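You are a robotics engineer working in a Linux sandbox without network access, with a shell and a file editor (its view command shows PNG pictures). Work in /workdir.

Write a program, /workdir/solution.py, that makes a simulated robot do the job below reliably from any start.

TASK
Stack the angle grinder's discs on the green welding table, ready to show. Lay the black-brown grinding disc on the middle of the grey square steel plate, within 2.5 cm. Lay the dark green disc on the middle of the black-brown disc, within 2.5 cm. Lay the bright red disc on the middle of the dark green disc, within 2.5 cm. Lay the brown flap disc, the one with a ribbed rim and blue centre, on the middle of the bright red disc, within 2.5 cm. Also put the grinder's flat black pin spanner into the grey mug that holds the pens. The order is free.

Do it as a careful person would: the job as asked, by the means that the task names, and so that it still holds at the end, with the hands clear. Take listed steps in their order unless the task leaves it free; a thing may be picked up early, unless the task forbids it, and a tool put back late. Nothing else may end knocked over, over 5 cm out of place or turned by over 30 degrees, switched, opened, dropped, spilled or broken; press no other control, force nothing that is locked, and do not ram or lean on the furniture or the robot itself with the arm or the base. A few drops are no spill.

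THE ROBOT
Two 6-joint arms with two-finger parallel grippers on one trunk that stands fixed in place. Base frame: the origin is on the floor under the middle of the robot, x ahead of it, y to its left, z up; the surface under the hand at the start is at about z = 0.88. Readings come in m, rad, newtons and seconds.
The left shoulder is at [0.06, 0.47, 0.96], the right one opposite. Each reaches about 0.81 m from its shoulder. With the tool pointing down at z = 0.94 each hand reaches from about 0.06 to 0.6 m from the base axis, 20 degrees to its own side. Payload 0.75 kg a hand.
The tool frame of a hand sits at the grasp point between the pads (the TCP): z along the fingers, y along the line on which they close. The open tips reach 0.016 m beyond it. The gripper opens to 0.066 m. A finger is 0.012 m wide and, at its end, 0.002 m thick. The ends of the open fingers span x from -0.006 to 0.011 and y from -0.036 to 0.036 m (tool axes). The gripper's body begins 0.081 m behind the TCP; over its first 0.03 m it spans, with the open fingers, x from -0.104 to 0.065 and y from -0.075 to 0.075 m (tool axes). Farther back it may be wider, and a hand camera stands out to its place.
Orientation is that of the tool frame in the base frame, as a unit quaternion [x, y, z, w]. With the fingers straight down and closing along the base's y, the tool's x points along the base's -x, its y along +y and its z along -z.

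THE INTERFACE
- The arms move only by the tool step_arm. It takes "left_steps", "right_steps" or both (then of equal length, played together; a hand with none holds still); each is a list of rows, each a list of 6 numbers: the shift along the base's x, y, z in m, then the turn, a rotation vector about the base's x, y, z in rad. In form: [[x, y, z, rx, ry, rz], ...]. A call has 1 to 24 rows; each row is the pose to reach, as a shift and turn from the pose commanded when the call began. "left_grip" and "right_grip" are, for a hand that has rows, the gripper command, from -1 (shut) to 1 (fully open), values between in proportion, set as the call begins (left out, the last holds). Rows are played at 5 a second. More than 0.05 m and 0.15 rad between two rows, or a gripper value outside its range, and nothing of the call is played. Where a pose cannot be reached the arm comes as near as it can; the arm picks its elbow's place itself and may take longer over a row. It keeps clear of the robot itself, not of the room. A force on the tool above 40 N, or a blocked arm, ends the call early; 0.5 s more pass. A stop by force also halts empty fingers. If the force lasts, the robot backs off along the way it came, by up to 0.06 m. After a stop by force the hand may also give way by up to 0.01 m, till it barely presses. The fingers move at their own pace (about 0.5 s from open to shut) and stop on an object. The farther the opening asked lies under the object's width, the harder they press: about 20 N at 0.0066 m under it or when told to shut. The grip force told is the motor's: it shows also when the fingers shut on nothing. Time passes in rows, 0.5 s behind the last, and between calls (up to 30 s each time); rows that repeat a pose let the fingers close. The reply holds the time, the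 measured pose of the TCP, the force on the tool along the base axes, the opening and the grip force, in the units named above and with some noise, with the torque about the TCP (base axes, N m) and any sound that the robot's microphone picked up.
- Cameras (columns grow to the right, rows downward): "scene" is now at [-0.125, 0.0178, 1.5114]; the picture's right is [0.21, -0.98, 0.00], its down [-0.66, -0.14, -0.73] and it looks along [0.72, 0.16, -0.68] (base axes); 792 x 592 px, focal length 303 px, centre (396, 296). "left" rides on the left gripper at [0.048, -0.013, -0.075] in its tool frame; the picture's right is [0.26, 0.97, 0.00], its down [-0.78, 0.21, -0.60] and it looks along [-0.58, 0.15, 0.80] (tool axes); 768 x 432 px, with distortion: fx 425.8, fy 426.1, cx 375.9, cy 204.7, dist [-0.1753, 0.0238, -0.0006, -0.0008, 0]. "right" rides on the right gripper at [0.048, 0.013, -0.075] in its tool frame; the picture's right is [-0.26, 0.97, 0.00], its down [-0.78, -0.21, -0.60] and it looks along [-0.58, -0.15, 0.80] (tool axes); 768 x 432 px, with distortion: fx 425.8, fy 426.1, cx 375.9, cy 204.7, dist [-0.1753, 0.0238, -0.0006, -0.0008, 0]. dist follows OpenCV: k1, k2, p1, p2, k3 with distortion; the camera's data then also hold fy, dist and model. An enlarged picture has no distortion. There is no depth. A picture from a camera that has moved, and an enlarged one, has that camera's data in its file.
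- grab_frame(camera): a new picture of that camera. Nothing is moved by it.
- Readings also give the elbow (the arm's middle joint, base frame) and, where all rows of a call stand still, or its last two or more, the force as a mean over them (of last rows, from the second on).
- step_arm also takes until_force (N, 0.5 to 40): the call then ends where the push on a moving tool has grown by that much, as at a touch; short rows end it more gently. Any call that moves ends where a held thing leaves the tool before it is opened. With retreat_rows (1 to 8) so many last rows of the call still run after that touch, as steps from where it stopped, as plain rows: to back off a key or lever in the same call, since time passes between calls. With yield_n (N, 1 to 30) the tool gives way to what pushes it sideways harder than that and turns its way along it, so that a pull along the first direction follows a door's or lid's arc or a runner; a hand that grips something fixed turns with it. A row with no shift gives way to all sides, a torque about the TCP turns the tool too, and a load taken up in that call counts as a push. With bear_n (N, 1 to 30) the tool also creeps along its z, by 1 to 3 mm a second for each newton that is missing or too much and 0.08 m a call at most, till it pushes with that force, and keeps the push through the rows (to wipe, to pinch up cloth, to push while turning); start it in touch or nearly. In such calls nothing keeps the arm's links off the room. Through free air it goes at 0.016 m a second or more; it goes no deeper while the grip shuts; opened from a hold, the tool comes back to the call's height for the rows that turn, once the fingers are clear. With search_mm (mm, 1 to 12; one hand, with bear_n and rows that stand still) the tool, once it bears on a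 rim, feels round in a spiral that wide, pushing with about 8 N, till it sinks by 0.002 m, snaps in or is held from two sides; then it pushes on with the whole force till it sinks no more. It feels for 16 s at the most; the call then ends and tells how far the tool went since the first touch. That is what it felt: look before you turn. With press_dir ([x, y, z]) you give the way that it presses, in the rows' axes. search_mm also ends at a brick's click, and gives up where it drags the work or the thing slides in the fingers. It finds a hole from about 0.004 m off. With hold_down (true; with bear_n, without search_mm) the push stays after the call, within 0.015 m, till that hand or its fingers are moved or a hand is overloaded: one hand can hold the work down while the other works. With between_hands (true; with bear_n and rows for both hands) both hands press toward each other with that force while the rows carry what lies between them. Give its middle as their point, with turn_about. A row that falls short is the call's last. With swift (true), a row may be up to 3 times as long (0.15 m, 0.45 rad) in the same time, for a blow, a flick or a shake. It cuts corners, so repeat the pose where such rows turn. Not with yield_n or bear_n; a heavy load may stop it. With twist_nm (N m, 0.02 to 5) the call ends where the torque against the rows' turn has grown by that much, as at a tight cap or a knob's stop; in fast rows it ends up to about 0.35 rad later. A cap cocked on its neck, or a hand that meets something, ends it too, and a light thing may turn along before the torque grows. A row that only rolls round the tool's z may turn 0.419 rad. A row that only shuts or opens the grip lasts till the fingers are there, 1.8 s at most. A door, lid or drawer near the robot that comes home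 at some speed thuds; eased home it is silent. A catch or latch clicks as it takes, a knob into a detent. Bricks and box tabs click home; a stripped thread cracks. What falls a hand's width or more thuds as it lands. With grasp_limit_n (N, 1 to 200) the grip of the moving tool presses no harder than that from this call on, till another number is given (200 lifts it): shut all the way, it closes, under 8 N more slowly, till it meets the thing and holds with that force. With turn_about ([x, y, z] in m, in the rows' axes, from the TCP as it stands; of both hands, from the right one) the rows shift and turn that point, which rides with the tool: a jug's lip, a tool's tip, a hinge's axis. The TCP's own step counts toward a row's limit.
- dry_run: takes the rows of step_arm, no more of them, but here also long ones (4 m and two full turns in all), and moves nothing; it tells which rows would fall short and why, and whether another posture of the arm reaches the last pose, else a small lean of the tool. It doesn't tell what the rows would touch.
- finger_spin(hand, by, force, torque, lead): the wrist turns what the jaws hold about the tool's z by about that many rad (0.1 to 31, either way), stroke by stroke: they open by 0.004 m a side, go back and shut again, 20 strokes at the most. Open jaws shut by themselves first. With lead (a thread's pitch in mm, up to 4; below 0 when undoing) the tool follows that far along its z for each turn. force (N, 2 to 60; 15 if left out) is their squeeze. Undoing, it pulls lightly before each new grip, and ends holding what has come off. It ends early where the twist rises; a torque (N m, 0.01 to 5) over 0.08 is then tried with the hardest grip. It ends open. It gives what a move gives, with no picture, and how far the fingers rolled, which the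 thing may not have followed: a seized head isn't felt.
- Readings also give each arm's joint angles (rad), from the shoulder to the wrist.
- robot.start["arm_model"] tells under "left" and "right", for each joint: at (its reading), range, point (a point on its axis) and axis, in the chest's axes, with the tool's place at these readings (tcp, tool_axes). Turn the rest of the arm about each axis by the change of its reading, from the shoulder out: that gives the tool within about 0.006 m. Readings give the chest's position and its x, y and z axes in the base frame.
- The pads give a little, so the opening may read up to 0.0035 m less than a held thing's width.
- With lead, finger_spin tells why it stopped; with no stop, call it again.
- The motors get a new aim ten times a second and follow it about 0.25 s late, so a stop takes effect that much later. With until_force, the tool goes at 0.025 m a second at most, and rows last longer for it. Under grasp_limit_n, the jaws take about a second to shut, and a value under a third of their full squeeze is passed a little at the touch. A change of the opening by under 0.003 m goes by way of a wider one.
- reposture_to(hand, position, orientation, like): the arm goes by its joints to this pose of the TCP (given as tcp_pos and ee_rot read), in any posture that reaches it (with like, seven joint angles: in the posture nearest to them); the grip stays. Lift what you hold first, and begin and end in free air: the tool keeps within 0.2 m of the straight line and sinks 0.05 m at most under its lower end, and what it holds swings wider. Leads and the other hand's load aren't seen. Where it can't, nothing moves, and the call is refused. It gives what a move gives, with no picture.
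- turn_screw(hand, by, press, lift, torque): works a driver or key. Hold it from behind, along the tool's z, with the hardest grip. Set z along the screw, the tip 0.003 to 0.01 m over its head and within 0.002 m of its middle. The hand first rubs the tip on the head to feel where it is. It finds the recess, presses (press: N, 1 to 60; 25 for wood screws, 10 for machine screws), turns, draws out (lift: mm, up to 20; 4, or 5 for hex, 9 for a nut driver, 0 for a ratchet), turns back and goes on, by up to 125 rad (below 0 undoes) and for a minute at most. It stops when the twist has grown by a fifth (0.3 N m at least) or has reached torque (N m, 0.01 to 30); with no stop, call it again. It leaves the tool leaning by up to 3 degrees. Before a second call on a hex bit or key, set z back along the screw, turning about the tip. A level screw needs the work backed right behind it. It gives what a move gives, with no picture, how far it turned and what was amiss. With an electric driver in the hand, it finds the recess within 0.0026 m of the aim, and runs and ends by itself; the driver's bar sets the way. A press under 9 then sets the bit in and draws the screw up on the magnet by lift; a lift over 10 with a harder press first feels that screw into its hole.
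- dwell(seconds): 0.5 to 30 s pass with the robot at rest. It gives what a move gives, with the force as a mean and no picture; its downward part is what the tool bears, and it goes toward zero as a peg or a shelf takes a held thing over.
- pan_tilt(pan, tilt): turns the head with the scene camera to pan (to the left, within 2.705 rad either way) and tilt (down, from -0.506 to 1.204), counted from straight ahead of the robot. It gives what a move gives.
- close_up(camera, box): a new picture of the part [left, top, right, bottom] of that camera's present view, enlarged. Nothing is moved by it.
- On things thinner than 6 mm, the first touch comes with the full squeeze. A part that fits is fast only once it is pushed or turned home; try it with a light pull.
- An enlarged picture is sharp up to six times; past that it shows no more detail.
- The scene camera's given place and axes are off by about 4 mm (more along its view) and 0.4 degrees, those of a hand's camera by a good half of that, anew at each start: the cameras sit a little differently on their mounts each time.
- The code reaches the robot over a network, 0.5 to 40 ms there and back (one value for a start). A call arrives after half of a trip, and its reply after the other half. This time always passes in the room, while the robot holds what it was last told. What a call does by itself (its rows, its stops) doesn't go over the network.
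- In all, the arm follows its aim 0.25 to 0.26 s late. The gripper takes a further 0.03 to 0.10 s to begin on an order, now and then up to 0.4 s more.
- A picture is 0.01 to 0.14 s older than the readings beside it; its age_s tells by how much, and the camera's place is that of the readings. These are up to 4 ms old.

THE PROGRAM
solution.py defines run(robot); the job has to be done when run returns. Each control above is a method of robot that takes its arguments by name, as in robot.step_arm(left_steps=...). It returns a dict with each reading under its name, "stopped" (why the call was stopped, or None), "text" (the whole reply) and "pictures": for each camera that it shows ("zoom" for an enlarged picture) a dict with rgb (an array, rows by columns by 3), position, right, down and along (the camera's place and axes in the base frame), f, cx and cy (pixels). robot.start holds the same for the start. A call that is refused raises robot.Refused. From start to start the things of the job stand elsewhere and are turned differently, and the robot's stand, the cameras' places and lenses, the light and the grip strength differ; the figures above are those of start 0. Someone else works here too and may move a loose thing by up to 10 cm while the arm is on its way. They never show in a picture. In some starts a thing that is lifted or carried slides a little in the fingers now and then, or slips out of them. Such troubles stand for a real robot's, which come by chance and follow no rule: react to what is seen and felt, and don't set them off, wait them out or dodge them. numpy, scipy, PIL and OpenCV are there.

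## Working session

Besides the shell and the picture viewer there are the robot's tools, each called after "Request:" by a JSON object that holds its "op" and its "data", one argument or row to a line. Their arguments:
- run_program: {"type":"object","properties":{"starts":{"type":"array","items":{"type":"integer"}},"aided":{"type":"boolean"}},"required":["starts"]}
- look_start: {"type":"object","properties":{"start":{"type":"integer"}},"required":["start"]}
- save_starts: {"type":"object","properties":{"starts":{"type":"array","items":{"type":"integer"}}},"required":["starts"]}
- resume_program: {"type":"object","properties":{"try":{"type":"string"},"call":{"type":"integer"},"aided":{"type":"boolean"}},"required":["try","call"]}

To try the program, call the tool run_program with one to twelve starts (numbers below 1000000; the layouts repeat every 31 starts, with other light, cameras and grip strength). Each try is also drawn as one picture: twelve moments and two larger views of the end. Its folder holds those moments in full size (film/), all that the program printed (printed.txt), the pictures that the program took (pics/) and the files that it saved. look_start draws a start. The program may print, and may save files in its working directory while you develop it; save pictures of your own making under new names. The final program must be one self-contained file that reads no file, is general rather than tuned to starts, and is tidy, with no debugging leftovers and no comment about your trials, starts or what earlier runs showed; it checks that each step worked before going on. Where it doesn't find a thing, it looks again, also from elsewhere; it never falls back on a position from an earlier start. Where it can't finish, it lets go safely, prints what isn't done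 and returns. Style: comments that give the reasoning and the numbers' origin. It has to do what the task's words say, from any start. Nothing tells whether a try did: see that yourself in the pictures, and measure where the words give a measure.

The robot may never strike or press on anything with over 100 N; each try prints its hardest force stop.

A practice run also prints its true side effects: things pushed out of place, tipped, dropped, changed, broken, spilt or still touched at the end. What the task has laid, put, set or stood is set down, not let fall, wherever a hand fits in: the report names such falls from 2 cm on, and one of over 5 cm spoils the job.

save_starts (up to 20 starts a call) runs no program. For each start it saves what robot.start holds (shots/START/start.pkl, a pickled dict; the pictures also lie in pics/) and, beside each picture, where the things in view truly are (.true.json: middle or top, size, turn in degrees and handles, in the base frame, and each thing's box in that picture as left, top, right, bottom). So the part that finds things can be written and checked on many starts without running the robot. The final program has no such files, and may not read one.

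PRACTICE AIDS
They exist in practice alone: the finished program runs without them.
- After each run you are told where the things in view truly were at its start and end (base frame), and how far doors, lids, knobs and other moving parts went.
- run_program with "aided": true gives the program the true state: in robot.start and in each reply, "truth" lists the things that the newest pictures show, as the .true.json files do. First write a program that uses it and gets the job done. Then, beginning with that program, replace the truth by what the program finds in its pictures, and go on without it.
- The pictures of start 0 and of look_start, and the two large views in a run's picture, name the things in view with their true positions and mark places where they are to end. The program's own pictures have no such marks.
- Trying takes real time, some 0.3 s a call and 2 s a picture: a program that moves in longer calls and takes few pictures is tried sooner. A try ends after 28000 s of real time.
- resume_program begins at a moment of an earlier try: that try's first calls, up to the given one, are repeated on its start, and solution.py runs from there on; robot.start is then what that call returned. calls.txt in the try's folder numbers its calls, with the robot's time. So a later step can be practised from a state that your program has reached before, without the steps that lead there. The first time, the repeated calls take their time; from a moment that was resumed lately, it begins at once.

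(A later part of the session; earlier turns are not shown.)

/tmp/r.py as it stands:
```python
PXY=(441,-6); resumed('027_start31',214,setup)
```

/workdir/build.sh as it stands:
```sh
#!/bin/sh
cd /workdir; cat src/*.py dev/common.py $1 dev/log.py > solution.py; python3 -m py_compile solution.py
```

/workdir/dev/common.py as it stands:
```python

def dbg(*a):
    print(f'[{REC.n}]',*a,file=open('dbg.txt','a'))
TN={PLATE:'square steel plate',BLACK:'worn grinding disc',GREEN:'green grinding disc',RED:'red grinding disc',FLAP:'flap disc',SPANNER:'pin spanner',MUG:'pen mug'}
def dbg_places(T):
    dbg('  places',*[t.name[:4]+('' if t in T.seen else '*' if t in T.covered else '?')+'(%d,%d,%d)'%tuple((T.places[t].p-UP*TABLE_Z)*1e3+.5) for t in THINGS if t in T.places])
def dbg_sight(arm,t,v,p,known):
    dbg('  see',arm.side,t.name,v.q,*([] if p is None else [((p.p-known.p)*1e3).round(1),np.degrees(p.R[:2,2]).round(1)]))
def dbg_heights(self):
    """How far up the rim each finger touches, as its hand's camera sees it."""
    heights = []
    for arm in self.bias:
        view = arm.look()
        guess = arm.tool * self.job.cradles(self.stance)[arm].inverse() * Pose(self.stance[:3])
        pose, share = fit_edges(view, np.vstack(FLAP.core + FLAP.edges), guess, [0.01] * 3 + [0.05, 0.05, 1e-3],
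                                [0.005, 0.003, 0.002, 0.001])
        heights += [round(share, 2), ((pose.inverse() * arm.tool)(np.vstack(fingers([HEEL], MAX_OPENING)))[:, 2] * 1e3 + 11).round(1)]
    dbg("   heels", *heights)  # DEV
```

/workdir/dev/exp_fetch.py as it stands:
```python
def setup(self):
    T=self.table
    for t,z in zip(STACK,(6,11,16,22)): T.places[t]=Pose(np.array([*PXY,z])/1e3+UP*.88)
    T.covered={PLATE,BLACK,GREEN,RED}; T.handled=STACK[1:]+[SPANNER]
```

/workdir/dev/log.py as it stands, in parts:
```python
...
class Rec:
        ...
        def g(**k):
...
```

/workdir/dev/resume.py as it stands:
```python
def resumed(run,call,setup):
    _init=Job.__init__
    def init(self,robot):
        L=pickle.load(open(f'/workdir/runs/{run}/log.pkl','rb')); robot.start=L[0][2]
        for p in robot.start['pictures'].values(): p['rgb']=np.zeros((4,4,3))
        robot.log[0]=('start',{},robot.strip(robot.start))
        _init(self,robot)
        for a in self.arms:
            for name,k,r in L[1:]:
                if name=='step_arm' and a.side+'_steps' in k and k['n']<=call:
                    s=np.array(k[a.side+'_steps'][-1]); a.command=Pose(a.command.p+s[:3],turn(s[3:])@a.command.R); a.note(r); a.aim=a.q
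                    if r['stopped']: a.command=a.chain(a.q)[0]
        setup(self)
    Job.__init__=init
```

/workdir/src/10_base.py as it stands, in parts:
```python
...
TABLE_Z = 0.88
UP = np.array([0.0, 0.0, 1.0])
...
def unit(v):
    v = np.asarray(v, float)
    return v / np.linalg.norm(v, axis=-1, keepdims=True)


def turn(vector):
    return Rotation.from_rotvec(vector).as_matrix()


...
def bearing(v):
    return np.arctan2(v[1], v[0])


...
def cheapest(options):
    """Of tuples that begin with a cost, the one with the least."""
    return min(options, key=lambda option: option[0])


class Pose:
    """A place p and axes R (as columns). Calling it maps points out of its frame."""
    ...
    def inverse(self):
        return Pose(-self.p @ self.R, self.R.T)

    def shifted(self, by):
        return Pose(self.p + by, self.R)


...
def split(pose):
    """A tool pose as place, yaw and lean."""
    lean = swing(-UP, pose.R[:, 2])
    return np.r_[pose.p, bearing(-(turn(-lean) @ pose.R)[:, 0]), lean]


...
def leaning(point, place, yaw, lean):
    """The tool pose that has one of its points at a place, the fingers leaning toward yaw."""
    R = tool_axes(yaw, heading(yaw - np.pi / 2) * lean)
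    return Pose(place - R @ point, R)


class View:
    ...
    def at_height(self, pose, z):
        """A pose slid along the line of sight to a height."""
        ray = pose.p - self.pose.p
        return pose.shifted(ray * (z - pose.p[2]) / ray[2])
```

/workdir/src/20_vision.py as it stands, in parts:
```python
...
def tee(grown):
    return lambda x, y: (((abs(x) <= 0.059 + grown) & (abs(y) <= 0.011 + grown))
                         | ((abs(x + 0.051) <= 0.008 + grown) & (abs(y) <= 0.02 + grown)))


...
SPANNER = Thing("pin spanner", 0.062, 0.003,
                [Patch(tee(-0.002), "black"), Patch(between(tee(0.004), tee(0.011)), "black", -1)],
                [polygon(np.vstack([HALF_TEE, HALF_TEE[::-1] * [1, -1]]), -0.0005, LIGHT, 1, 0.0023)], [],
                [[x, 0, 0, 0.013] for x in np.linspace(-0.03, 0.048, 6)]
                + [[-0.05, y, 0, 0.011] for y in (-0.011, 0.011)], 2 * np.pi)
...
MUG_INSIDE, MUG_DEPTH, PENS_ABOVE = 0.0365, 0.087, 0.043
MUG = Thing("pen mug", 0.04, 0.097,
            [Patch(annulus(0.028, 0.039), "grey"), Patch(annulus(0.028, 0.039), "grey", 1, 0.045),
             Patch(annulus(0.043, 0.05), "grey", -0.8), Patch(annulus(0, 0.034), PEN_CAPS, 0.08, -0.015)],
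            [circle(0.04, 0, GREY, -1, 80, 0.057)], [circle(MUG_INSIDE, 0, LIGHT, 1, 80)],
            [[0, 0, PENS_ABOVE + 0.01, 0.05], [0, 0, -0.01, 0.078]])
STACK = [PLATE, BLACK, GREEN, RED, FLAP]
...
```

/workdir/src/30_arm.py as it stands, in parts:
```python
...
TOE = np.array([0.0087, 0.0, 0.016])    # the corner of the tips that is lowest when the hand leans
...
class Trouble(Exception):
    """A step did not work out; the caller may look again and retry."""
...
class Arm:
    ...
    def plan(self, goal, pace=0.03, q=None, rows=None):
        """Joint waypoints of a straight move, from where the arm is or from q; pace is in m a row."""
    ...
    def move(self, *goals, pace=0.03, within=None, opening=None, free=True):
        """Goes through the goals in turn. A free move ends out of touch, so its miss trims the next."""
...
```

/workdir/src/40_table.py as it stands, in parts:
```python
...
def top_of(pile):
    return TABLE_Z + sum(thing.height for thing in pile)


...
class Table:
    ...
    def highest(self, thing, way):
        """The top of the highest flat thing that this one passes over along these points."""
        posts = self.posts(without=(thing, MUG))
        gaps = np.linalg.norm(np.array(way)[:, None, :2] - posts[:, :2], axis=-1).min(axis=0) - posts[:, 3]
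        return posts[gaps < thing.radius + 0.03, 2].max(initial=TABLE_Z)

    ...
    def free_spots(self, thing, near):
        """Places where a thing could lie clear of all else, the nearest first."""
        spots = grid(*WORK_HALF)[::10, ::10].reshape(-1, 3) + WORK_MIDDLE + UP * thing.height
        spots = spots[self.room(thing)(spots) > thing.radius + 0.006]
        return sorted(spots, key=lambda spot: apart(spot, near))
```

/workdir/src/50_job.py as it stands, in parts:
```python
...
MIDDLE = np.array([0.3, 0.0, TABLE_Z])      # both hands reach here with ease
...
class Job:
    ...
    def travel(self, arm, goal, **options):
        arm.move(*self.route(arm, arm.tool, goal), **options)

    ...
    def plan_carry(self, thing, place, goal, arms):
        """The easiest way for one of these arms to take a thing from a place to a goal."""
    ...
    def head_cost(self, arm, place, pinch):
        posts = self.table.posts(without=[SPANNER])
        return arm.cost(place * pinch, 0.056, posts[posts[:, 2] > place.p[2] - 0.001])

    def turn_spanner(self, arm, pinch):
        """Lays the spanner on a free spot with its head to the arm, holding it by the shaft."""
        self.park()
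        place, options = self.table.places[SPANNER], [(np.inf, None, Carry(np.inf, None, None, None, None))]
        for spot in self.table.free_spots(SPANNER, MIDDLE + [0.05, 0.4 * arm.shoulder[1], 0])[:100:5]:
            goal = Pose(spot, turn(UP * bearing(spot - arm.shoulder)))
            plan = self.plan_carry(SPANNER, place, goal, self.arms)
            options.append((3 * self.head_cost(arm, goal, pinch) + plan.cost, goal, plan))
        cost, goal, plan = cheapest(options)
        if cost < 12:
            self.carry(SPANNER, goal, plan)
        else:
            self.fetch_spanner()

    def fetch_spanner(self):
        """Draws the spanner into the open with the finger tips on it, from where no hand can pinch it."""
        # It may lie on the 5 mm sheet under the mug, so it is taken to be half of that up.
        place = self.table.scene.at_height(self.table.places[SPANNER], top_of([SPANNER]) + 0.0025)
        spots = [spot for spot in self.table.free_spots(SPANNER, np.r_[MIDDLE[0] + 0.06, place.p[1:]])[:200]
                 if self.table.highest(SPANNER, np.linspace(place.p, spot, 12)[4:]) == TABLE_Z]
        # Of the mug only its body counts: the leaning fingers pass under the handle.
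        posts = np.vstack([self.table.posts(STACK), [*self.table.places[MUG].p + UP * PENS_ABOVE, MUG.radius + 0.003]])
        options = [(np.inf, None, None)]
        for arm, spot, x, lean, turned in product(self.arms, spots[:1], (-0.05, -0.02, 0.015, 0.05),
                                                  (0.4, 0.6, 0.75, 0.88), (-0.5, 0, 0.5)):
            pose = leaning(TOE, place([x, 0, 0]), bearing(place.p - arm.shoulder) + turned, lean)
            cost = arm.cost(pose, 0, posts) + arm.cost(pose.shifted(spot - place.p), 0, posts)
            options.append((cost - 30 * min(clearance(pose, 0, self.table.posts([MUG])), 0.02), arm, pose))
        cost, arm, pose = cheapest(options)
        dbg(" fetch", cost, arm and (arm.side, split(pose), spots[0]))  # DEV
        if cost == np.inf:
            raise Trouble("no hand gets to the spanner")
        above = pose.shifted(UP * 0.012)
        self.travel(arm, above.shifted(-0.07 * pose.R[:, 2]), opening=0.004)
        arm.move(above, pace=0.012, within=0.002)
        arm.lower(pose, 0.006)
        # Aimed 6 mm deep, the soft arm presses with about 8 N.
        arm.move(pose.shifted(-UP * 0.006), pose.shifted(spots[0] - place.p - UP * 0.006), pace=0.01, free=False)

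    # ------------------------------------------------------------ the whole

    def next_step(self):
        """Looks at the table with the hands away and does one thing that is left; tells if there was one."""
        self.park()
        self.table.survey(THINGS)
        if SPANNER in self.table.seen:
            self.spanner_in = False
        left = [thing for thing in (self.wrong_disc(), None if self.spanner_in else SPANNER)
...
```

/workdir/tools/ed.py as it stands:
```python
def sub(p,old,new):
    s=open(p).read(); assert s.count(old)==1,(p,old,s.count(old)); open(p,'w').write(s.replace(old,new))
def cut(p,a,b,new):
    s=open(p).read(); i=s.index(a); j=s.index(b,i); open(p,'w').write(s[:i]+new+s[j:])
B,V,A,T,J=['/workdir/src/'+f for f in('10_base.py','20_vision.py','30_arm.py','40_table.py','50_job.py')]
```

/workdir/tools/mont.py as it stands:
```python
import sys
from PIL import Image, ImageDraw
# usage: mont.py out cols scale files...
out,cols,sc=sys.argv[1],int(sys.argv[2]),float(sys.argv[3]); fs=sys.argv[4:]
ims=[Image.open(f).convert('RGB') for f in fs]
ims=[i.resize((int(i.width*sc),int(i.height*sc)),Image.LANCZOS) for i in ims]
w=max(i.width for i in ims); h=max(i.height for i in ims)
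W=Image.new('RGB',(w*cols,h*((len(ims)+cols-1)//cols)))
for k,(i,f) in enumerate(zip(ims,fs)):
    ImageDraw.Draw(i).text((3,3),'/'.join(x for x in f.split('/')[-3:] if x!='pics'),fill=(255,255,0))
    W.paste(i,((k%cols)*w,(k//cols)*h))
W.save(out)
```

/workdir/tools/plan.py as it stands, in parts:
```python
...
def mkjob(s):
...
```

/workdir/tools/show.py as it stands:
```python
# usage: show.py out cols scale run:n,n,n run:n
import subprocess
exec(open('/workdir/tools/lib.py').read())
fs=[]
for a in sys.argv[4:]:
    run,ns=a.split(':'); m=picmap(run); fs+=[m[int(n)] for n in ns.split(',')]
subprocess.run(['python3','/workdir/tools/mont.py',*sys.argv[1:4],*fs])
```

```bash
cd /workdir && sed -n '/STEP pin spanner 2/,/STEP pin spanner 3/p' runs/031_start31/dbg.txt | grep lower; python3 tools/show.py /tmp/a.png 3 0.66 031_start31:36,146,186; cat > /tmp/t.py <<'EOF'
import sys; sys.argv=sys.argv[:1]
exec(open('/workdir/tools/plan.py').read().split("if __name__")[0])
j=mkjob(0); T=j.table
for u,d in zip(STACK,STACK[1:]): T.places[d]=Pose(T.places[u].p+UP*d.height)
pinch = leaning(TOE, np.array([-0.047, 0, -SPANNER.height]), 0, np.pi / 4); arm=j.arms[1]
j.park=lambda:0
j.carry=lambda t,g,p: print('carry',g.p,p.cost,p.arm.side,j.head_cost(arm,g,pinch)); j.fetch_spanner=lambda: print('fetch')
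for yaw in range(0,360,40):
    T.places[SPANNER]=Pose([.372,-.203,.883],turn(UP*np.radians(yaw))); print(yaw,j.head_cost(arm,T.places[SPANNER],pinch),end=' '); j.turn_spanner(arm,pinch)
EOF
python3 /tmp/t.py
```

```text
[47]    lower 1.0 2.7 [-1.4 -0.6  5.5]
[48]    lower -1.0 2.7 [1.3 3.1 5.4]
[49]    lower -3.0 2.2 [0.9 0.7 6.5]
0 0.591068814381937 carry [ 0.38  -0.14   0.883] 0.24698324908001643 right 0.0
40 1.2474517584614362 carry [ 0.38  -0.14   0.883] 4.51479286219525e-05 right 0.0
80 0.5663995409564611 carry [ 0.38  -0.14   0.883] 0.23400169488109326 right 0.0
120 inf carry [ 0.38  -0.14   0.883] 0.9242190609659489 right 0.0
160 inf carry [ 0.38  -0.14   0.883] 2.0203332072120834 right 0.0
200 inf fetch
240 inf fetch
280 3.923512554454487 carry [ 0.38  -0.14   0.883] 2.055503132582119 right 0.0
320 1.558701843921752 carry [ 0.38  -0.14   0.883] 0.9489436840288358 right 0.0
```

View /tmp/a.png

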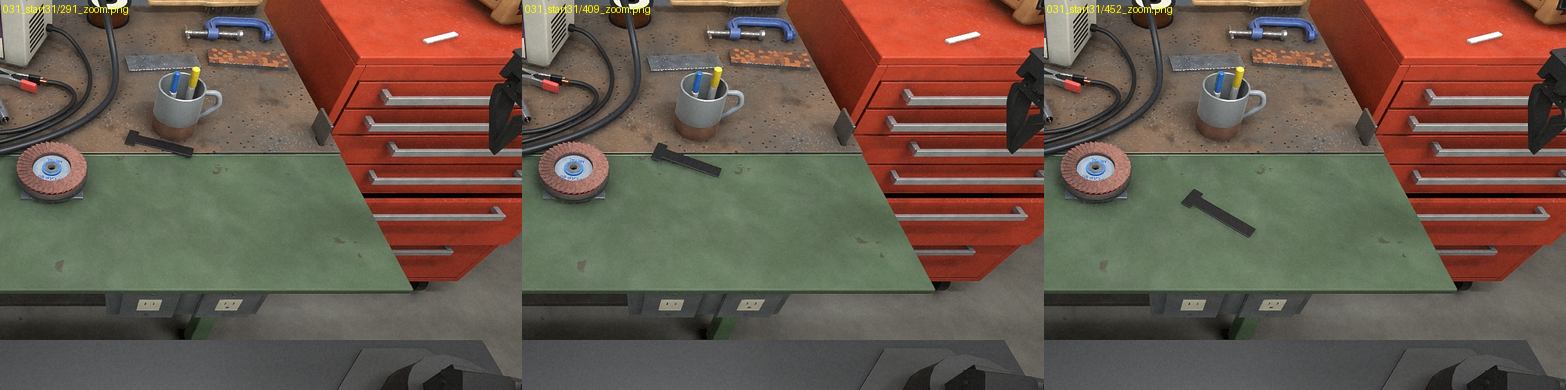

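```bash
cd /workdir && cat > /tmp/e.py <<'EOF'
exec(open('/workdir/tools/ed.py').read())
cut(J,'''        for spot in self.table.free_spots(SPANNER, MIDDLE + [0.05''','''            plan = self.plan_carry(SPANNER''','''        spots = self.table.free_spots(SPANNER, MIDDLE + [0.05, 0.4 * arm.shoulder[1], 0])
        for spot, turned in product(spots[:100:5], (0, 0.8, -0.8)):
            goal = Pose(spot, turn(UP * (bearing(spot - arm.shoulder) + turned)))
''')
cut(J,'    def fetch_spanner(','''    # ------------------------------------------------------------ the whole''','''    def fetch_spanner(self):
        """Rakes the spanner into the open with the finger tips, from where no hand can pinch it."""
        table, opening = self.table, 0.014
        # It may lie on the 5 mm sheet under the mug, so it is taken to be half of that up.
        place = table.scene.at_height(table.places[SPANNER], top_of([SPANNER]) + 0.0025)
        shifts = [(spot - place.p) * [1, 1, 0] for spot in table.free_spots(SPANNER, [MIDDLE[0] + 0.06, place.p[1]])
                  if table.highest(SPANNER, np.linspace(place.p, spot, 12)[4:]) == TABLE_Z]
        # Of the mug only its body counts: the leaning fingers pass under the handle.
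        posts = np.vstack([table.posts(STACK), [*table.places[MUG].p + UP * PENS_ABOVE, MUG.radius + 0.003]])
        options = [(np.inf, None, None, None)]
        for arm, shift, x, behind, lean, turned in product(self.arms, shifts[:1], np.linspace(-0.05, 0.05, 5),
                                                           (0, 0.021, 0.03), (0.4, 0.6, 0.88), (-0.5, 0, 0.5)):
            tips, yaw = place([x, 0, 0]) - behind * unit(shift), bearing(place.p - arm.shoulder) + turned
            first, last = leaning(TOE, tips, yaw, lean), leaning(TOE, tips + shift, yaw, 0.4)
            on_top = tee(0.008)(*place.inverse()(tips)[:2])     # there the tips mostly slide off
            cost = arm.cost(first, opening, posts) + arm.cost(last, opening, posts) + 8 * on_top + 30 * abs(x)
            options.append((cost, arm, first, last))
        cost, arm, first, last = cheapest(options)
        dbg(" fetch", cost, arm and (arm.side, split(first), place.inverse()(first(TOE)), shifts[0]))  # DEV
        if cost == np.inf:
            raise Trouble("no hand gets to the spanner")
        above = first.shifted(UP * 0.012)
        self.travel(arm, above.shifted(-0.07 * first.R[:, 2]), opening=opening)
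        arm.move(above, pace=0.012, within=0.002)
        # Aimed 3 mm under the table, the tips follow it down off the sheet, pressing with 12 N at most.
        sunk = UP * (TABLE_Z - 0.003 - place.p[2])
        arm.move(first.shifted(sunk), last.shifted(sunk), pace=0.008, free=False)
        arm.move(last.shifted(0.008 * unit(first.p - last.p)), free=False)

''')
EOF
python3 /tmp/e.py; python3 /tmp/t.py | cut -c1-100; ./build.sh "dev/resume.py dev/exp_fetch.py /tmp/r.py"
```

```text
0 0.591068814381937 carry [ 0.38  -0.14   0.883] 0.24698324908001643 right 0.0
40 1.2474517584614362 carry [ 0.38  -0.14   0.883] 4.51479286219525e-05 right 0.0
80 0.5663995409564611 carry [ 0.38  -0.14   0.883] 0.23400169488109326 right 0.0
120 inf carry [ 0.38  -0.14   0.883] 0.9242190609659489 right 0.0
160 inf carry [ 0.38  -0.14   0.883] 2.0203332072120834 right 0.0
200 inf carry [ 0.38  -0.12   0.883] 2.5406163487172884 right 0.6277792051272848
240 inf carry [ 0.38  -0.12   0.883] 2.5343389857849883 right 0.6277792051272848
280 3.923512554454487 carry [ 0.38  -0.14   0.883] 2.055503132582119 right 0.0
320 1.558701843921752 carry [ 0.38  -0.14   0.883] 0.9489436840288358 right 0.0
```

Request:
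{"op": "resume_program", "data": {
  "try": "027_start31",
  "call": 214
}}

```text
start 31: the program ran to its end; ended at 590 s after 149 calls; force stops 0; side effects: none; picture: runs/032_start31/film.png
truly, at the start (base frame, m): worn grinding disc middle [0.375, 0.391, 0.882], turned 13.0 degrees; square steel plate middle [0.444, -0.003, 0.883], turned -90.0 degrees; green grinding disc middle [0.32, -0.05, 0.882], turned -90.0 degrees; red grinding disc middle [0.369, -0.281, 0.883], turned -18.0 degrees; flap disc middle [0.311, 0.108, 0.885], turned 80.0 degrees; pin spanner middle [0.381, -0.13, 0.881], turned -90.0 degrees; pen mug middle [0.565, -0.243, 0.931], turned -90.0 degrees; blue paint pen middle [0.544, -0.205, 0.955], turned -85.0 degrees; green paint pen middle [0.557, -0.209, 0.95], turned -85.0 degrees; yellow paint pen middle [0.569, -0.243, 0.95], turned -85.0 degrees; gun hose middle [0.631, 0.084, 0.928]; earth lead middle [0.607, 0.123, 0.892]
truly, at the end (base frame, m): worn grinding disc middle [0.442, -0.004, 0.888], turned 0.0 degrees; square steel plate middle [0.444, -0.003, 0.883], turned -90.0 degrees; green grinding disc middle [0.442, -0.007, 0.893], turned -122.0 degrees; red grinding disc middle [0.439, -0.003, 0.899], turned -14.0 degrees; flap disc middle [0.44, -0.003, 0.907], turned 76.0 degrees; pin spanner middle [0.539, -0.237, 0.949], turned 124.0 degrees; pen mug middle [0.565, -0.243, 0.931], turned -90.0 degrees; yellow paint pen middle [0.569, -0.242, 0.95], turned -85.0 degrees
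truly, parts that move: gun trigger slides from 0 (shut) to 5 (open) mm: -0 at the start, -0 to -0 on the way, -0 at the end; earth clamp lever turns from 0 (shut) to 22 (open) degrees: -0 at the start, -0 to -0 on the way, -0 at the end; wire speed dial turns from 0 (shut) to 270 (open) degrees: 135 at the start, 135 to 135 on the way, 135 at the end; volts dial turns from 0 (shut) to 270 (open) degrees: 0 at the start, 0 to 0 on the way, 0 at the end
Done: the four discs are stacked on the plate and the pin spanner stands in the mug.
```

```bash
cd /workdir; grep -E "STEP|fetch|TROUBLE|places|carry|touch|in hand" runs/032_start31/dbg.txt | sed 's/stee.*flap([0-9,-]*)//' | cut -c1-180 | head -30
```

```text
[5]   places  pin (535,-205,3) pen (563,-227,97)
[22]   places  pin (535,-205,3) pen (563,-227,97)
[22] STEP pin spanner 1
[26]  fetch 17.840554875787213 ('right', array([ 0.5059, -0.2538,  0.9024,  0.5111,  0.4305, -0.7675,  0.    ]), array([0.05, 0.  , 0.  ]), array([-0.1725,  0.005 , -0.    ]))
[40]   places  pin (492,-199,3) pen (563,-227,97)
[40] STEP pin spanner 2
[44]  fetch 1.51217717673239 ('right', array([ 0.4758, -0.235 ,  0.9024,  0.5633,  0.4699, -0.744 ,  0.    ]), array([0.0272, 0.0195, 0.    ]), array([-0.1292, -0.0011, -0.    ]))
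[57]   places  pin (455,-214,3) pen (563,-227,97)
[57] STEP pin spanner 3
[62]  fetch 7.985511213825938 ('right', array([ 0.5134, -0.1795,  0.9024,  0.0783,  0.0688, -0.8773,  0.    ]), array([-0.0739,  0.0181,  0.    ]), array([-0.0925, -0.0062, -0.    
[75]   places  pin (375,-218,3) pen (563,-227,97)
[75] STEP pin spanner 4
[79]  carry pin spanner right cost 3.0 [ 0.4   -0.14   0.883] leans 0.10 0.10 reach 0.501
[90]   touch pin spanner lean 0.10 -2.0
[107]   places  pin (399,-140,3) pen (563,-227,97)
[107] STEP pin spanner 5
[123]   touch pin spanner lean 0.79 0.1
[127]   in hand [0.99, 0.99, 0.99, 0.86, 0.6] [ 0.4  0.1 -1. ] [ 0.7  0.4 -0.5]
[149]   places  pin ?(399,-140,3) pen (563,-227,97)
```

```bash
cd /workdir && ./build.sh
```

```text
(no output)
```

Request:
{"op": "run_program", "data": {
  "starts": [32,33,34,35,37,39,40,42,47,49,43,16]
}}

```text
start 32: the program ran to its end; ended at 338 s after 214 calls; force stops 0; side effects: none; picture: runs/033_start32/film.png
truly, at the start (base frame, m): worn grinding disc middle [0.301, 0.348, 0.882], turned -14.0 degrees; square steel plate middle [0.43, -0.007, 0.883], turned -90.0 degrees; green grinding disc middle [0.276, -0.018, 0.882], turned -5.0 degrees; red grinding disc middle [0.433, -0.274, 0.883], turned 71.0 degrees; flap disc middle [0.309, 0.148, 0.885], turned 76.0 degrees; pin spanner middle [0.381, -0.13, 0.881], turned -90.0 degrees; pen mug middle [0.565, -0.243, 0.931], turned -90.0 degrees; blue paint pen middle [0.544, -0.205, 0.955], turned -85.0 degrees; green paint pen middle [0.557, -0.209, 0.95], turned -85.0 degrees; yellow paint pen middle [0.569, -0.242, 0.95], turned -85.0 degrees; gun hose middle [0.631, 0.084, 0.928]; earth lead middle [0.606, 0.124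, 0.892]
truly, at the end (base frame, m): worn grinding disc middle [0.426, -0.005, 0.888], turned -74.0 degrees; square steel plate middle [0.43, -0.007, 0.883], turned -90.0 degrees; green grinding disc middle [0.428, -0.007, 0.893], turned -35.0 degrees; red grinding disc middle [0.428, -0.006, 0.899], turned 100.0 degrees; flap disc middle [0.428, -0.006, 0.907], turned 76.0 degrees; pin spanner middle [0.538, -0.238, 0.949], turned 120.0 degrees; pen mug middle [0.565, -0.243, 0.931], turned -90.0 degrees; yellow paint pen middle [0.569, -0.242, 0.95], turned -85.0 degrees; blue paint pen middle [0.544, -0.205, 0.955], turned -85.0 degrees
truly, parts that move: gun trigger slides from 0 (shut) to 5 (open) mm: -0 at the start, -0 to -0 on the way, -0 at the end; earth clamp lever turns from 0 (shut) to 22 (open) degrees: -0 at the start, -0 to -0 on the way, -0 at the end; wire speed dial turns from 0 (shut) to 270 (open) degrees: 135 at the start, 135 to 135 on the way, 135 at the end; volts dial turns from 0 (shut) to 270 (open) degrees: 0 at the start, 0 to 0 on the way, 0 at the end
Done: the four discs are stacked on the plate and the pin spanner stands in the mug.

start 33: the program ran to its end; ended at 341 s after 210 calls; force stops 0; side effects: none; picture: runs/033_start33/film.png
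truly, at the start (base frame, m): worn grinding disc middle [0.363, 0.399, 0.882], turned -122.0 degrees; square steel plate middle [0.42, 0.003, 0.883], turned 71.0 degrees; green grinding disc middle [0.278, -0.042, 0.882], turned -101.0 degrees; red grinding disc middle [0.356, -0.348, 0.883], turned 110.0 degrees; flap disc middle [0.385, 0.179, 0.885], turned 47.0 degrees; pin spanner middle [0.381, -0.13, 0.881], turned -90.0 degrees; pen mug middle [0.565, -0.243, 0.931], turned -90.0 degrees; blue paint pen middle [0.544, -0.205, 0.955], turned -85.0 degrees; green paint pen middle [0.557, -0.209, 0.95], turned -85.0 degrees; yellow paint pen middle [0.569, -0.242, 0.95], turned -85.0 degrees; gun hose middle [0.631, 0.084, 0.928]; earth lead middle [0.606, 0.124, 0.892]
truly, at the end (base frame, m): worn grinding disc middle [0.418, 0.004, 0.888], turned 178.0 degrees; square steel plate middle [0.42, 0.003, 0.883], turned 71.0 degrees; green grinding disc middle [0.418, 0.003, 0.893], turned -131.0 degrees; red grinding disc middle [0.418, 0.004, 0.899], turned 156.0 degrees; flap disc middle [0.419, 0.004, 0.907], turned 42.0 degrees; pin spanner middle [0.538, -0.237, 0.949], turned 110.0 degrees; pen mug middle [0.565, -0.243, 0.931], turned -90.0 degrees; yellow paint pen middle [0.569, -0.242, 0.95], turned -85.0 degrees; blue paint pen middle [0.544, -0.205, 0.955], turned -85.0 degrees
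truly, parts that move: gun trigger slides from 0 (shut) to 5 (open) mm: -0 at the start, -0 to -0 on the way, -0 at the end; earth clamp lever turns from 0 (shut) to 22 (open) degrees: -0 at the start, -0 to -0 on the way, -0 at the end; wire speed dial turns from 0 (shut) to 270 (open) degrees: 135 at the start, 135 to 135 on the way, 135 at the end; volts dial turns from 0 (shut) to 270 (open) degrees: 0 at the start, 0 to 0 on the way, 0 at the end
Done: the four discs are stacked on the plate and the pin spanner stands in the mug.

start 34: the program ran to its end; ended at 311 s after 211 calls; force stops 0; side effects: none; picture: runs/033_start34/film.png
truly, at the start (base frame, m): worn grinding disc middle [0.281, 0.335, 0.882], turned 11.0 degrees; square steel plate middle [0.441, -0.067, 0.883], turned 85.0 degrees; green grinding disc middle [0.284, -0.082, 0.882], turned 73.0 degrees; red grinding disc middle [0.417, -0.381, 0.883], turned 155.0 degrees; flap disc middle [0.363, 0.095, 0.885], turned -131.0 degrees; pin spanner middle [0.381, -0.18, 0.881], turned -90.0 degrees; pen mug middle [0.565, -0.293, 0.931], turned -90.0 degrees; blue paint pen middle [0.544, -0.255, 0.955], turned -85.0 degrees; green paint pen middle [0.557, -0.259, 0.95], turned -85.0 degrees; yellow paint pen middle [0.569, -0.293, 0.95], turned -85.0 degrees
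truly, at the end (base frame, m): worn grinding disc middle [0.439, -0.062, 0.888], turned -49.0 degrees; square steel plate middle [0.441, -0.067, 0.883], turned 85.0 degrees; green grinding disc middle [0.441, -0.059, 0.893], turned 88.0 degrees; red grinding disc middle [0.441, -0.061, 0.899], turned 170.0 degrees; flap disc middle [0.443, -0.061, 0.907], turned -126.0 degrees; pin spanner middle [0.538, -0.285, 0.949], turned 107.0 degrees; pen mug middle [0.565, -0.293, 0.931], turned -90.0 degrees; yellow paint pen middle [0.569, -0.293, 0.95], turned -85.0 degrees; blue paint pen middle [0.544, -0.255, 0.955], turned -85.0 degrees; green paint pen middle [0.557, -0.259, 0.95], turned -85.0 degrees; fan speed dial middle [0.453, 0.812, 0.842], turned to 0.0 degrees (shut 0.0, open 270.0); grinder plug middle [0.584, 0.769, 0.911], turned 148.0 degrees
truly, parts that move: fan speed dial turns from 0 (shut) to 270 (open) degrees: 0 at the start, 0 to 0 on the way, 0 at the end; gun trigger slides from 0 (shut) to 5 (open) mm: -0 at the start, -0 to -0 on the way, -0 at the end; earth clamp lever turns from 0 (shut) to 22 (open) degrees: -0 at the start, -0 to -0 on the way, -0 at the end; wire speed dial turns from 0 (shut) to 270 (open) degrees: 135 at the start, 135 to 135 on the way, 135 at the end; volts dial turns from 0 (shut) to 270 (open) degrees: 0 at the start, 0 to 0 on the way, 0 at the end
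Done: the four discs are stacked on the plate and the pin spanner stands in the mug.

start 35: the program ran to its end; ended at 300 s after 197 calls; force stops 0; side effects: none; picture: runs/033_start35/film.png
truly, at the start (base frame, m): worn grinding disc middle [0.324, 0.327, 0.882], turned -99.0 degrees; square steel plate middle [0.43, -0.007, 0.883], turned -90.0 degrees; green grinding disc middle [0.32, -0.05, 0.882], turned -90.0 degrees; red grinding disc middle [0.398, -0.383, 0.883], turned -17.0 degrees; flap disc middle [0.333, 0.13, 0.885], turned 6.0 degrees; pin spanner middle [0.381, -0.13, 0.881], turned -90.0 degrees; pen mug middle [0.565, -0.243, 0.931], turned -90.0 degrees; blue paint pen middle [0.544, -0.205, 0.955], turned -85.0 degrees; green paint pen middle [0.557, -0.209, 0.95], turned -85.0 degrees; yellow paint pen middle [0.569, -0.242, 0.95], turned -85.0 degrees; welder cord middle [0.622, 0.302, 0.905]
truly, at the end (base frame, m): worn grinding disc middle [0.431, -0.008, 0.888], turned -114.0 degrees; square steel plate middle [0.43, -0.008, 0.883], turned -90.0 degrees; green grinding disc middle [0.431, -0.01, 0.893], turned -120.0 degrees; red grinding disc middle [0.432, -0.012, 0.899], turned -2.0 degrees; flap disc middle [0.434, -0.012, 0.907], turned 21.0 degrees; pin spanner middle [0.538, -0.239, 0.949], turned 119.0 degrees; pen mug middle [0.565, -0.243, 0.931], turned -90.0 degrees; yellow paint pen middle [0.569, -0.242, 0.95], turned -85.0 degrees
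truly, parts that move: gun trigger slides from 0 (shut) to 5 (open) mm: -0 at the start, -0 to -0 on the way, -0 at the end; earth clamp lever turns from 0 (shut) to 22 (open) degrees: -0 at the start, -0 to -0 on the way, -0 at the end; wire speed dial turns from 0 (shut) to 270 (open) degrees: 135 at the start, 135 to 135 on the way, 135 at the end; volts dial turns from 0 (shut) to 270 (open) degrees: 0 at the start, 0 to 0 on the way, 0 at the end
Done: the four discs are stacked on the plate and the pin spanner stands in the mug.

start 37: the program ran to its end; ended at 378 s after 236 calls; force stops 0; side effects: none; picture: runs/033_start37/film.png
truly, at the start (base frame, m): worn grinding disc middle [0.353, 0.359, 0.882], turned -7.0 degrees; square steel plate middle [0.433, 0.046, 0.883], turned 95.0 degrees; green grinding disc middle [0.289, -0.001, 0.882], turned 157.0 degrees; red grinding disc middle [0.386, -0.41, 0.883], turned 60.0 degrees; flap disc middle [0.35, 0.222, 0.885], turned 1.0 degrees; pin spanner middle [0.381, -0.13, 0.881], turned -90.0 degrees; pen mug middle [0.565, -0.243, 0.931], turned -90.0 degrees; blue paint pen middle [0.544, -0.205, 0.955], turned -85.0 degrees; green paint pen middle [0.557, -0.209, 0.95], turned -85.0 degrees; yellow paint pen middle [0.569, -0.243, 0.95], turned -85.0 degrees; gun hose middle [0.631, 0.084, 0.928]; earth lead middle [0.607, 0.123, 0.892]
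truly, at the end (base frame, m): worn grinding disc middle [0.433, 0.046, 0.888], turned -21.0 degrees; square steel plate middle [0.433, 0.046, 0.883], turned 95.0 degrees; green grinding disc middle [0.434, 0.045, 0.893], turned -173.0 degrees; red grinding disc middle [0.435, 0.045, 0.899], turned 150.0 degrees; flap disc middle [0.436, 0.046, 0.907], turned -12.0 degrees; pin spanner middle [0.539, -0.24, 0.949], turned 125.0 degrees; pen mug middle [0.565, -0.243, 0.931], turned -90.0 degrees; yellow paint pen middle [0.569, -0.243, 0.95], turned -85.0 degrees
truly, parts that move: gun trigger slides from 0 (shut) to 5 (open) mm: -0 at the start, -0 to -0 on the way, -0 at the end; earth clamp lever turns from 0 (shut) to 22 (open) degrees: -0 at the start, -0 to -0 on the way, -0 at the end; wire speed dial turns from 0 (shut) to 270 (open) degrees: 135 at the start, 135 to 135 on the way, 135 at the end; volts dial turns from 0 (shut) to 270 (open) degrees: 0 at the start, 0 to 0 on the way, 0 at the end; welder power switch turns from 0 (shut) to 46 (open) degrees: -0 at the start, -0 to -0 on the way, -0 at the end
Done: the four discs are stacked on the plate and the pin spanner stands in the mug.

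start 39: the program ran to its end; ended at 331 s after 217 calls; force stops 0; side effects: none; picture: runs/033_start39/film.png
truly, at the start (base frame, m): worn grinding disc middle [0.342, 0.364, 0.882], turned -112.0 degrees; square steel plate middle [0.43, -0.007, 0.883], turned -90.0 degrees; green grinding disc middle [0.281, -0.001, 0.882], turned -96.0 degrees; red grinding disc middle [0.415, -0.305, 0.883], turned 156.0 degrees; flap disc middle [0.284, 0.137, 0.885], turned -174.0 degrees; pin spanner middle [0.381, -0.13, 0.881], turned -90.0 degrees; pen mug middle [0.565, -0.243, 0.931], turned -90.0 degrees; blue paint pen middle [0.544, -0.205, 0.955], turned -85.0 degrees; green paint pen middle [0.557, -0.209, 0.95], turned -85.0 degrees; yellow paint pen middle [0.569, -0.242, 0.95], turned -85.0 degrees; gun hose middle [0.631, 0.084, 0.928]; earth lead middle [0.606, 0.124, 0.892]
truly, at the end (base frame, m): worn grinding disc middle [0.433, -0.007, 0.888], turned -127.0 degrees; square steel plate middle [0.431, -0.008, 0.883], turned -90.0 degrees; green grinding disc middle [0.433, -0.006, 0.893], turned -127.0 degrees; red grinding disc middle [0.434, -0.007, 0.899], turned 171.0 degrees; flap disc middle [0.437, -0.008, 0.907], turned -180.0 degrees; pin spanner middle [0.538, -0.238, 0.949], turned 115.0 degrees; pen mug middle [0.565, -0.243, 0.931], turned -90.0 degrees; yellow paint pen middle [0.569, -0.242, 0.95], turned -85.0 degrees; blue paint pen middle [0.544, -0.205, 0.955], turned -85.0 degrees
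truly, parts that move: gun trigger slides from 0 (shut) to 5 (open) mm: -0 at the start, -0 to -0 on the way, -0 at the end; earth clamp lever turns from 0 (shut) to 22 (open) degrees: -0 at the start, -0 to -0 on the way, -0 at the end; wire speed dial turns from 0 (shut) to 270 (open) degrees: 135 at the start, 135 to 135 on the way, 135 at the end; volts dial turns from 0 (shut) to 270 (open) degrees: 0 at the start, 0 to 0 on the way, 0 at the end
Done: the four discs are stacked on the plate and the pin spanner stands in the mug.

start 40: the program ran to its end; ended at 290 s after 190 calls; force stops 0; side effects: none; picture: runs/033_start40/film.png
truly, at the start (base frame, m): worn grinding disc middle [0.32, 0.276, 0.882], turned 141.0 degrees; square steel plate middle [0.4, 0.041, 0.883], turned 89.0 degrees; green grinding disc middle [0.32, -0.1, 0.882], turned -90.0 degrees; red grinding disc middle [0.368, -0.294, 0.883], turned -31.0 degrees; flap disc middle [0.273, 0.029, 0.885], turned 177.0 degrees; pin spanner middle [0.381, -0.18, 0.881], turned -90.0 degrees; pen mug middle [0.565, -0.293, 0.931], turned -90.0 degrees; blue paint pen middle [0.544, -0.255, 0.955], turned -85.0 degrees; green paint pen middle [0.557, -0.259, 0.95], turned -85.0 degrees; yellow paint pen middle [0.569, -0.293, 0.95], turned -85.0 degrees
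truly, at the end (base frame, m): worn grinding disc middle [0.401, 0.039, 0.888], turned 142.0 degrees; square steel plate middle [0.4, 0.041, 0.883], turned 89.0 degrees; green grinding disc middle [0.402, 0.04, 0.893], turned -75.0 degrees; red grinding disc middle [0.404, 0.041, 0.899], turned 14.0 degrees; flap disc middle [0.406, 0.041, 0.907], turned 173.0 degrees; pin spanner middle [0.538, -0.287, 0.949], turned 113.0 degrees; pen mug middle [0.565, -0.293, 0.931], turned -90.0 degrees; yellow paint pen middle [0.569, -0.293, 0.95], turned -85.0 degrees; blue paint pen middle [0.544, -0.255, 0.955], turned -85.0 degrees; green paint pen middle [0.557, -0.259, 0.95], turned -85.0 degrees; fan speed dial middle [0.453, 0.812, 0.842], turned to 0.0 degrees (shut 0.0, open 270.0); grinder plug middle [0.584, 0.769, 0.911], turned 148.0 degrees
truly, parts that move: fan speed dial turns from 0 (shut) to 270 (open) degrees: 0 at the start, 0 to 0 on the way, 0 at the end; gun trigger slides from 0 (shut) to 5 (open) mm: -0 at the start, -0 to -0 on the way, -0 at the end; earth clamp lever turns from 0 (shut) to 22 (open) degrees: -0 at the start, -0 to -0 on the way, -0 at the end; wire speed dial turns from 0 (shut) to 270 (open) degrees: 135 at the start, 135 to 135 on the way, 135 at the end; volts dial turns from 0 (shut) to 270 (open) degrees: 0 at the start, 0 to 0 on the way, 0 at the end
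Done: the four discs are stacked on the plate and the pin spanner stands in the mug.

start 42: the program ran to its end; ended at 355 s after 235 calls; force stops 0; side effects: none; picture: runs/033_start42/film.png
truly, at the start (base frame, m): worn grinding disc middle [0.328, 0.249, 0.882], turned 88.0 degrees; square steel plate middle [0.43, -0.108, 0.883], turned -90.0 degrees; green grinding disc middle [0.32, -0.15, 0.882], turned -90.0 degrees; red grinding disc middle [0.42, -0.33, 0.883], turned -94.0 degrees; flap disc middle [0.394, 0.044, 0.885], turned -70.0 degrees; pin spanner middle [0.381, -0.23, 0.881], turned -90.0 degrees; pen mug middle [0.565, -0.343, 0.931], turned -90.0 degrees; blue paint pen middle [0.544, -0.305, 0.955], turned -85.0 degrees; green paint pen middle [0.557, -0.309, 0.95], turned -85.0 degrees; yellow paint pen middle [0.569, -0.343, 0.95], turned -85.0 degrees; grinder plug middle [0.584, 0.719, 0.911], turned 148.0 degrees
truly, at the end (base frame, m): worn grinding disc middle [0.434, -0.106, 0.888], turned 27.0 degrees; square steel plate middle [0.43, -0.107, 0.883], turned -90.0 degrees; green grinding disc middle [0.434, -0.104, 0.893], turned -105.0 degrees; red grinding disc middle [0.434, -0.106, 0.899], turned -64.0 degrees; flap disc middle [0.435, -0.105, 0.907], turned -76.0 degrees; pin spanner middle [0.538, -0.337, 0.949], turned 117.0 degrees; pen mug middle [0.565, -0.343, 0.931], turned -90.0 degrees; blue paint pen middle [0.544, -0.305, 0.955], turned -85.0 degrees; yellow paint pen middle [0.569, -0.343, 0.95], turned -85.0 degrees; green paint pen middle [0.557, -0.309, 0.95], turned -85.0 degrees; fan speed dial middle [0.453, 0.762, 0.842], turned to 0.0 degrees (shut 0.0, open 270.0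); grinder plug middle [0.584, 0.719, 0.911], turned 148.0 degrees
truly, parts that move: fan speed dial turns from 0 (shut) to 270 (open) degrees: 0 at the start, 0 to 0 on the way, 0 at the end; fan switch turns from 0 (shut) to 46 (open) degrees: -0 at the start, -0 to -0 on the way, -0 at the end; gun trigger slides from 0 (shut) to 5 (open) mm: -0 at the start, -0 to -0 on the way, -0 at the end; earth clamp lever turns from 0 (shut) to 22 (open) degrees: -0 at the start, -0 to -0 on the way, -0 at the end; wire speed dial turns from 0 (shut) to 270 (open) degrees: 135 at the start, 135 to 135 on the way, 135 at the end; volts dial turns from 0 (shut) to 270 (open) degrees: 0 at the start, 0 to 0 on the way, 0 at the end
Done: the four discs are stacked on the plate and the pin spanner stands in the mug.

start 47: the program ran to its end; ended at 360 s after 222 calls; force stops 0; side effects: none; picture: runs/033_start47/film.png
truly, at the start (base frame, m): worn grinding disc middle [0.338, 0.425, 0.882], turned -110.0 degrees; square steel plate middle [0.489, 0.011, 0.883], turned -170.0 degrees; green grinding disc middle [0.349, 0.064, 0.882], turned -94.0 degrees; red grinding disc middle [0.453, -0.304, 0.883], turned 101.0 degrees; flap disc middle [0.438, 0.237, 0.885], turned -19.0 degrees; pin spanner middle [0.431, -0.08, 0.881], turned -90.0 degrees; pen mug middle [0.615, -0.193, 0.931], turned -90.0 degrees; blue paint pen middle [0.594, -0.155, 0.955], turned -85.0 degrees; green paint pen middle [0.607, -0.159, 0.95], turned -85.0 degrees; yellow paint pen middle [0.619, -0.193, 0.95], turned -85.0 degrees
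truly, at the end (base frame, m): worn grinding disc middle [0.49, 0.01, 0.888], turned -127.0 degrees; square steel plate middle [0.489, 0.011, 0.883], turned -170.0 degrees; green grinding disc middle [0.493, 0.009, 0.893], turned -81.0 degrees; red grinding disc middle [0.494, 0.01, 0.899], turned 116.0 degrees; flap disc middle [0.497, 0.01, 0.907], turned -32.0 degrees; pin spanner middle [0.586, -0.186, 0.949], turned 108.0 degrees; pen mug middle [0.615, -0.193, 0.931], turned -90.0 degrees
truly, parts that move: gun trigger slides from 0 (shut) to 5 (open) mm: -0 at the start, -0 to -0 on the way, -0 at the end; earth clamp lever turns from 0 (shut) to 22 (open) degrees: -0 at the start, -0 to -0 on the way, -0 at the end; wire speed dial turns from 0 (shut) to 270 (open) degrees: 135 at the start, 135 to 135 on the way, 135 at the end; volts dial turns from 0 (shut) to 270 (open) degrees: 0 at the start, 0 to 0 on the way, 0 at the end
Done: the four discs are stacked on the plate and the pin spanner stands in the mug.

start 49: the program ran to its end; ended at 360 s after 239 calls; force stops 0; side effects: none; picture: runs/033_start49/film.png
truly, at the start (base frame, m): worn grinding disc middle [0.316, 0.335, 0.882], turned 175.0 degrees; square steel plate middle [0.43, -0.008, 0.883], turned -90.0 degrees; green grinding disc middle [0.289, 0.003, 0.882], turned 47.0 degrees; red grinding disc middle [0.386, -0.373, 0.883], turned -105.0 degrees; flap disc middle [0.298, 0.153, 0.885], turned 179.0 degrees; pin spanner middle [0.381, -0.13, 0.881], turned -90.0 degrees; pen mug middle [0.565, -0.243, 0.931], turned -90.0 degrees; blue paint pen middle [0.544, -0.205, 0.955], turned -85.0 degrees; green paint pen middle [0.557, -0.209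, 0.95], turned -85.0 degrees; yellow paint pen middle [0.569, -0.243, 0.95], turned -85.0 degrees; welder cord middle [0.622, 0.302, 0.905]
truly, at the end (base frame, m): worn grinding disc middle [0.426, -0.007, 0.888], turned 132.0 degrees; square steel plate middle [0.431, -0.008, 0.883], turned -90.0 degrees; green grinding disc middle [0.426, -0.007, 0.893], turned 16.0 degrees; red grinding disc middle [0.426, -0.009, 0.899], turned -90.0 degrees; flap disc middle [0.426, -0.01, 0.907], turned -168.0 degrees; pin spanner middle [0.537, -0.237, 0.949], turned 113.0 degrees; pen mug middle [0.565, -0.243, 0.931], turned -90.0 degrees; yellow paint pen middle [0.569, -0.243, 0.95], turned -85.0 degrees
truly, parts that move: gun trigger slides from 0 (shut) to 5 (open) mm: -0 at the start, -0 to -0 on the way, -0 at the end; earth clamp lever turns from 0 (shut) to 22 (open) degrees: -0 at the start, -0 to -0 on the way, -0 at the end; wire speed dial turns from 0 (shut) to 270 (open) degrees: 135 at the start, 135 to 135 on the way, 135 at the end; volts dial turns from 0 (shut) to 270 (open) degrees: 0 at the start, 0 to 0 on the way, 0 at the end
Done: the four discs are stacked on the plate and the pin spanner stands in the mug.

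start 43: the program ran to its end; ended at 366 s after 227 calls; force stops 0; side effects: none; picture: runs/033_start43/film.png
truly, at the start (base frame, m): worn grinding disc middle [0.345, 0.315, 0.882], turned -90.0 degrees; square steel plate middle [0.479, 0.076, 0.883], turned 175.0 degrees; green grinding disc middle [0.352, 0.024, 0.882], turned 178.0 degrees; red grinding disc middle [0.434, -0.334, 0.883], turned -63.0 degrees; flap disc middle [0.342, 0.173, 0.885], turned -3.0 degrees; pin spanner middle [0.431, -0.08, 0.881], turned -90.0 degrees; pen mug middle [0.615, -0.193, 0.931], turned -90.0 degrees; blue paint pen middle [0.594, -0.155, 0.955], turned -85.0 degrees; green paint pen middle [0.607, -0.159, 0.95], turned -85.0 degrees; yellow paint pen middle [0.619, -0.193, 0.95], turned -85.0 degrees
truly, at the end (base frame, m): worn grinding disc middle [0.48, 0.078, 0.888], turned -74.0 degrees; square steel plate middle [0.479, 0.076, 0.883], turned 175.0 degrees; green grinding disc middle [0.479, 0.078, 0.893], turned 179.0 degrees; red grinding disc middle [0.48, 0.078, 0.899], turned -5.0 degrees; flap disc middle [0.481, 0.078, 0.907], turned 3.0 degrees; pin spanner middle [0.587, -0.187, 0.949], turned 111.0 degrees; pen mug middle [0.615, -0.193, 0.931], turned -90.0 degrees
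truly, parts that move: gun trigger slides from 0 (shut) to 5 (open) mm: -0 at the start, -0 to -0 on the way, -0 at the end; earth clamp lever turns from 0 (shut) to 22 (open) degrees: -0 at the start, -0 to -0 on the way, -0 at the end; wire speed dial turns from 0 (shut) to 270 (open) degrees: 135 at the start, 135 to 135 on the way, 135 at the end; volts dial turns from 0 (shut) to 270 (open) degrees: 0 at the start, 0 to 0 on the way, 0 at the end
Done: the four discs are stacked on the plate and the pin spanner stands in the mug.

start 16: the program ran to its end; ended at 347 s after 218 calls; force stops 0; side effects: none; picture: runs/033_start16/film.png
truly, at the start (base frame, m): worn grinding disc middle [0.338, 0.425, 0.882], turned -110.0 degrees; square steel plate middle [0.489, 0.011, 0.883], turned -170.0 degrees; green grinding disc middle [0.349, 0.064, 0.882], turned -94.0 degrees; red grinding disc middle [0.453, -0.304, 0.883], turned 101.0 degrees; flap disc middle [0.438, 0.237, 0.885], turned -19.0 degrees; pin spanner middle [0.431, -0.08, 0.881], turned -90.0 degrees; pen mug middle [0.615, -0.193, 0.931], turned -90.0 degrees; blue paint pen middle [0.594, -0.155, 0.955], turned -85.0 degrees; green paint pen middle [0.607, -0.159, 0.95], turned -85.0 degrees; yellow paint pen middle [0.619, -0.192, 0.95], turned -85.0 degrees
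truly, at the end (base frame, m): worn grinding disc middle [0.489, 0.011, 0.888], turned -126.0 degrees; square steel plate middle [0.489, 0.011, 0.883], turned -170.0 degrees; green grinding disc middle [0.489, 0.011, 0.893], turned -82.0 degrees; red grinding disc middle [0.49, 0.01, 0.899], turned 115.0 degrees; flap disc middle [0.491, 0.01, 0.907], turned -33.0 degrees; pin spanner middle [0.587, -0.186, 0.949], turned 109.0 degrees; pen mug middle [0.615, -0.193, 0.931], turned -90.0 degrees
truly, parts that move: gun trigger slides from 0 (shut) to 5 (open) mm: -0 at the start, -0 to -0 on the way, -0 at the end; earth clamp lever turns from 0 (shut) to 22 (open) degrees: -0 at the start, -0 to -0 on the way, -0 at the end; wire speed dial turns from 0 (shut) to 270 (open) degrees: 135 at the start, 135 to 135 on the way, 135 at the end; volts dial turns from 0 (shut) to 270 (open) degrees: 0 at the start, 0 to 0 on the way, 0 at the end
Done: the four discs are stacked on the plate and the pin spanner stands in the mug.
```

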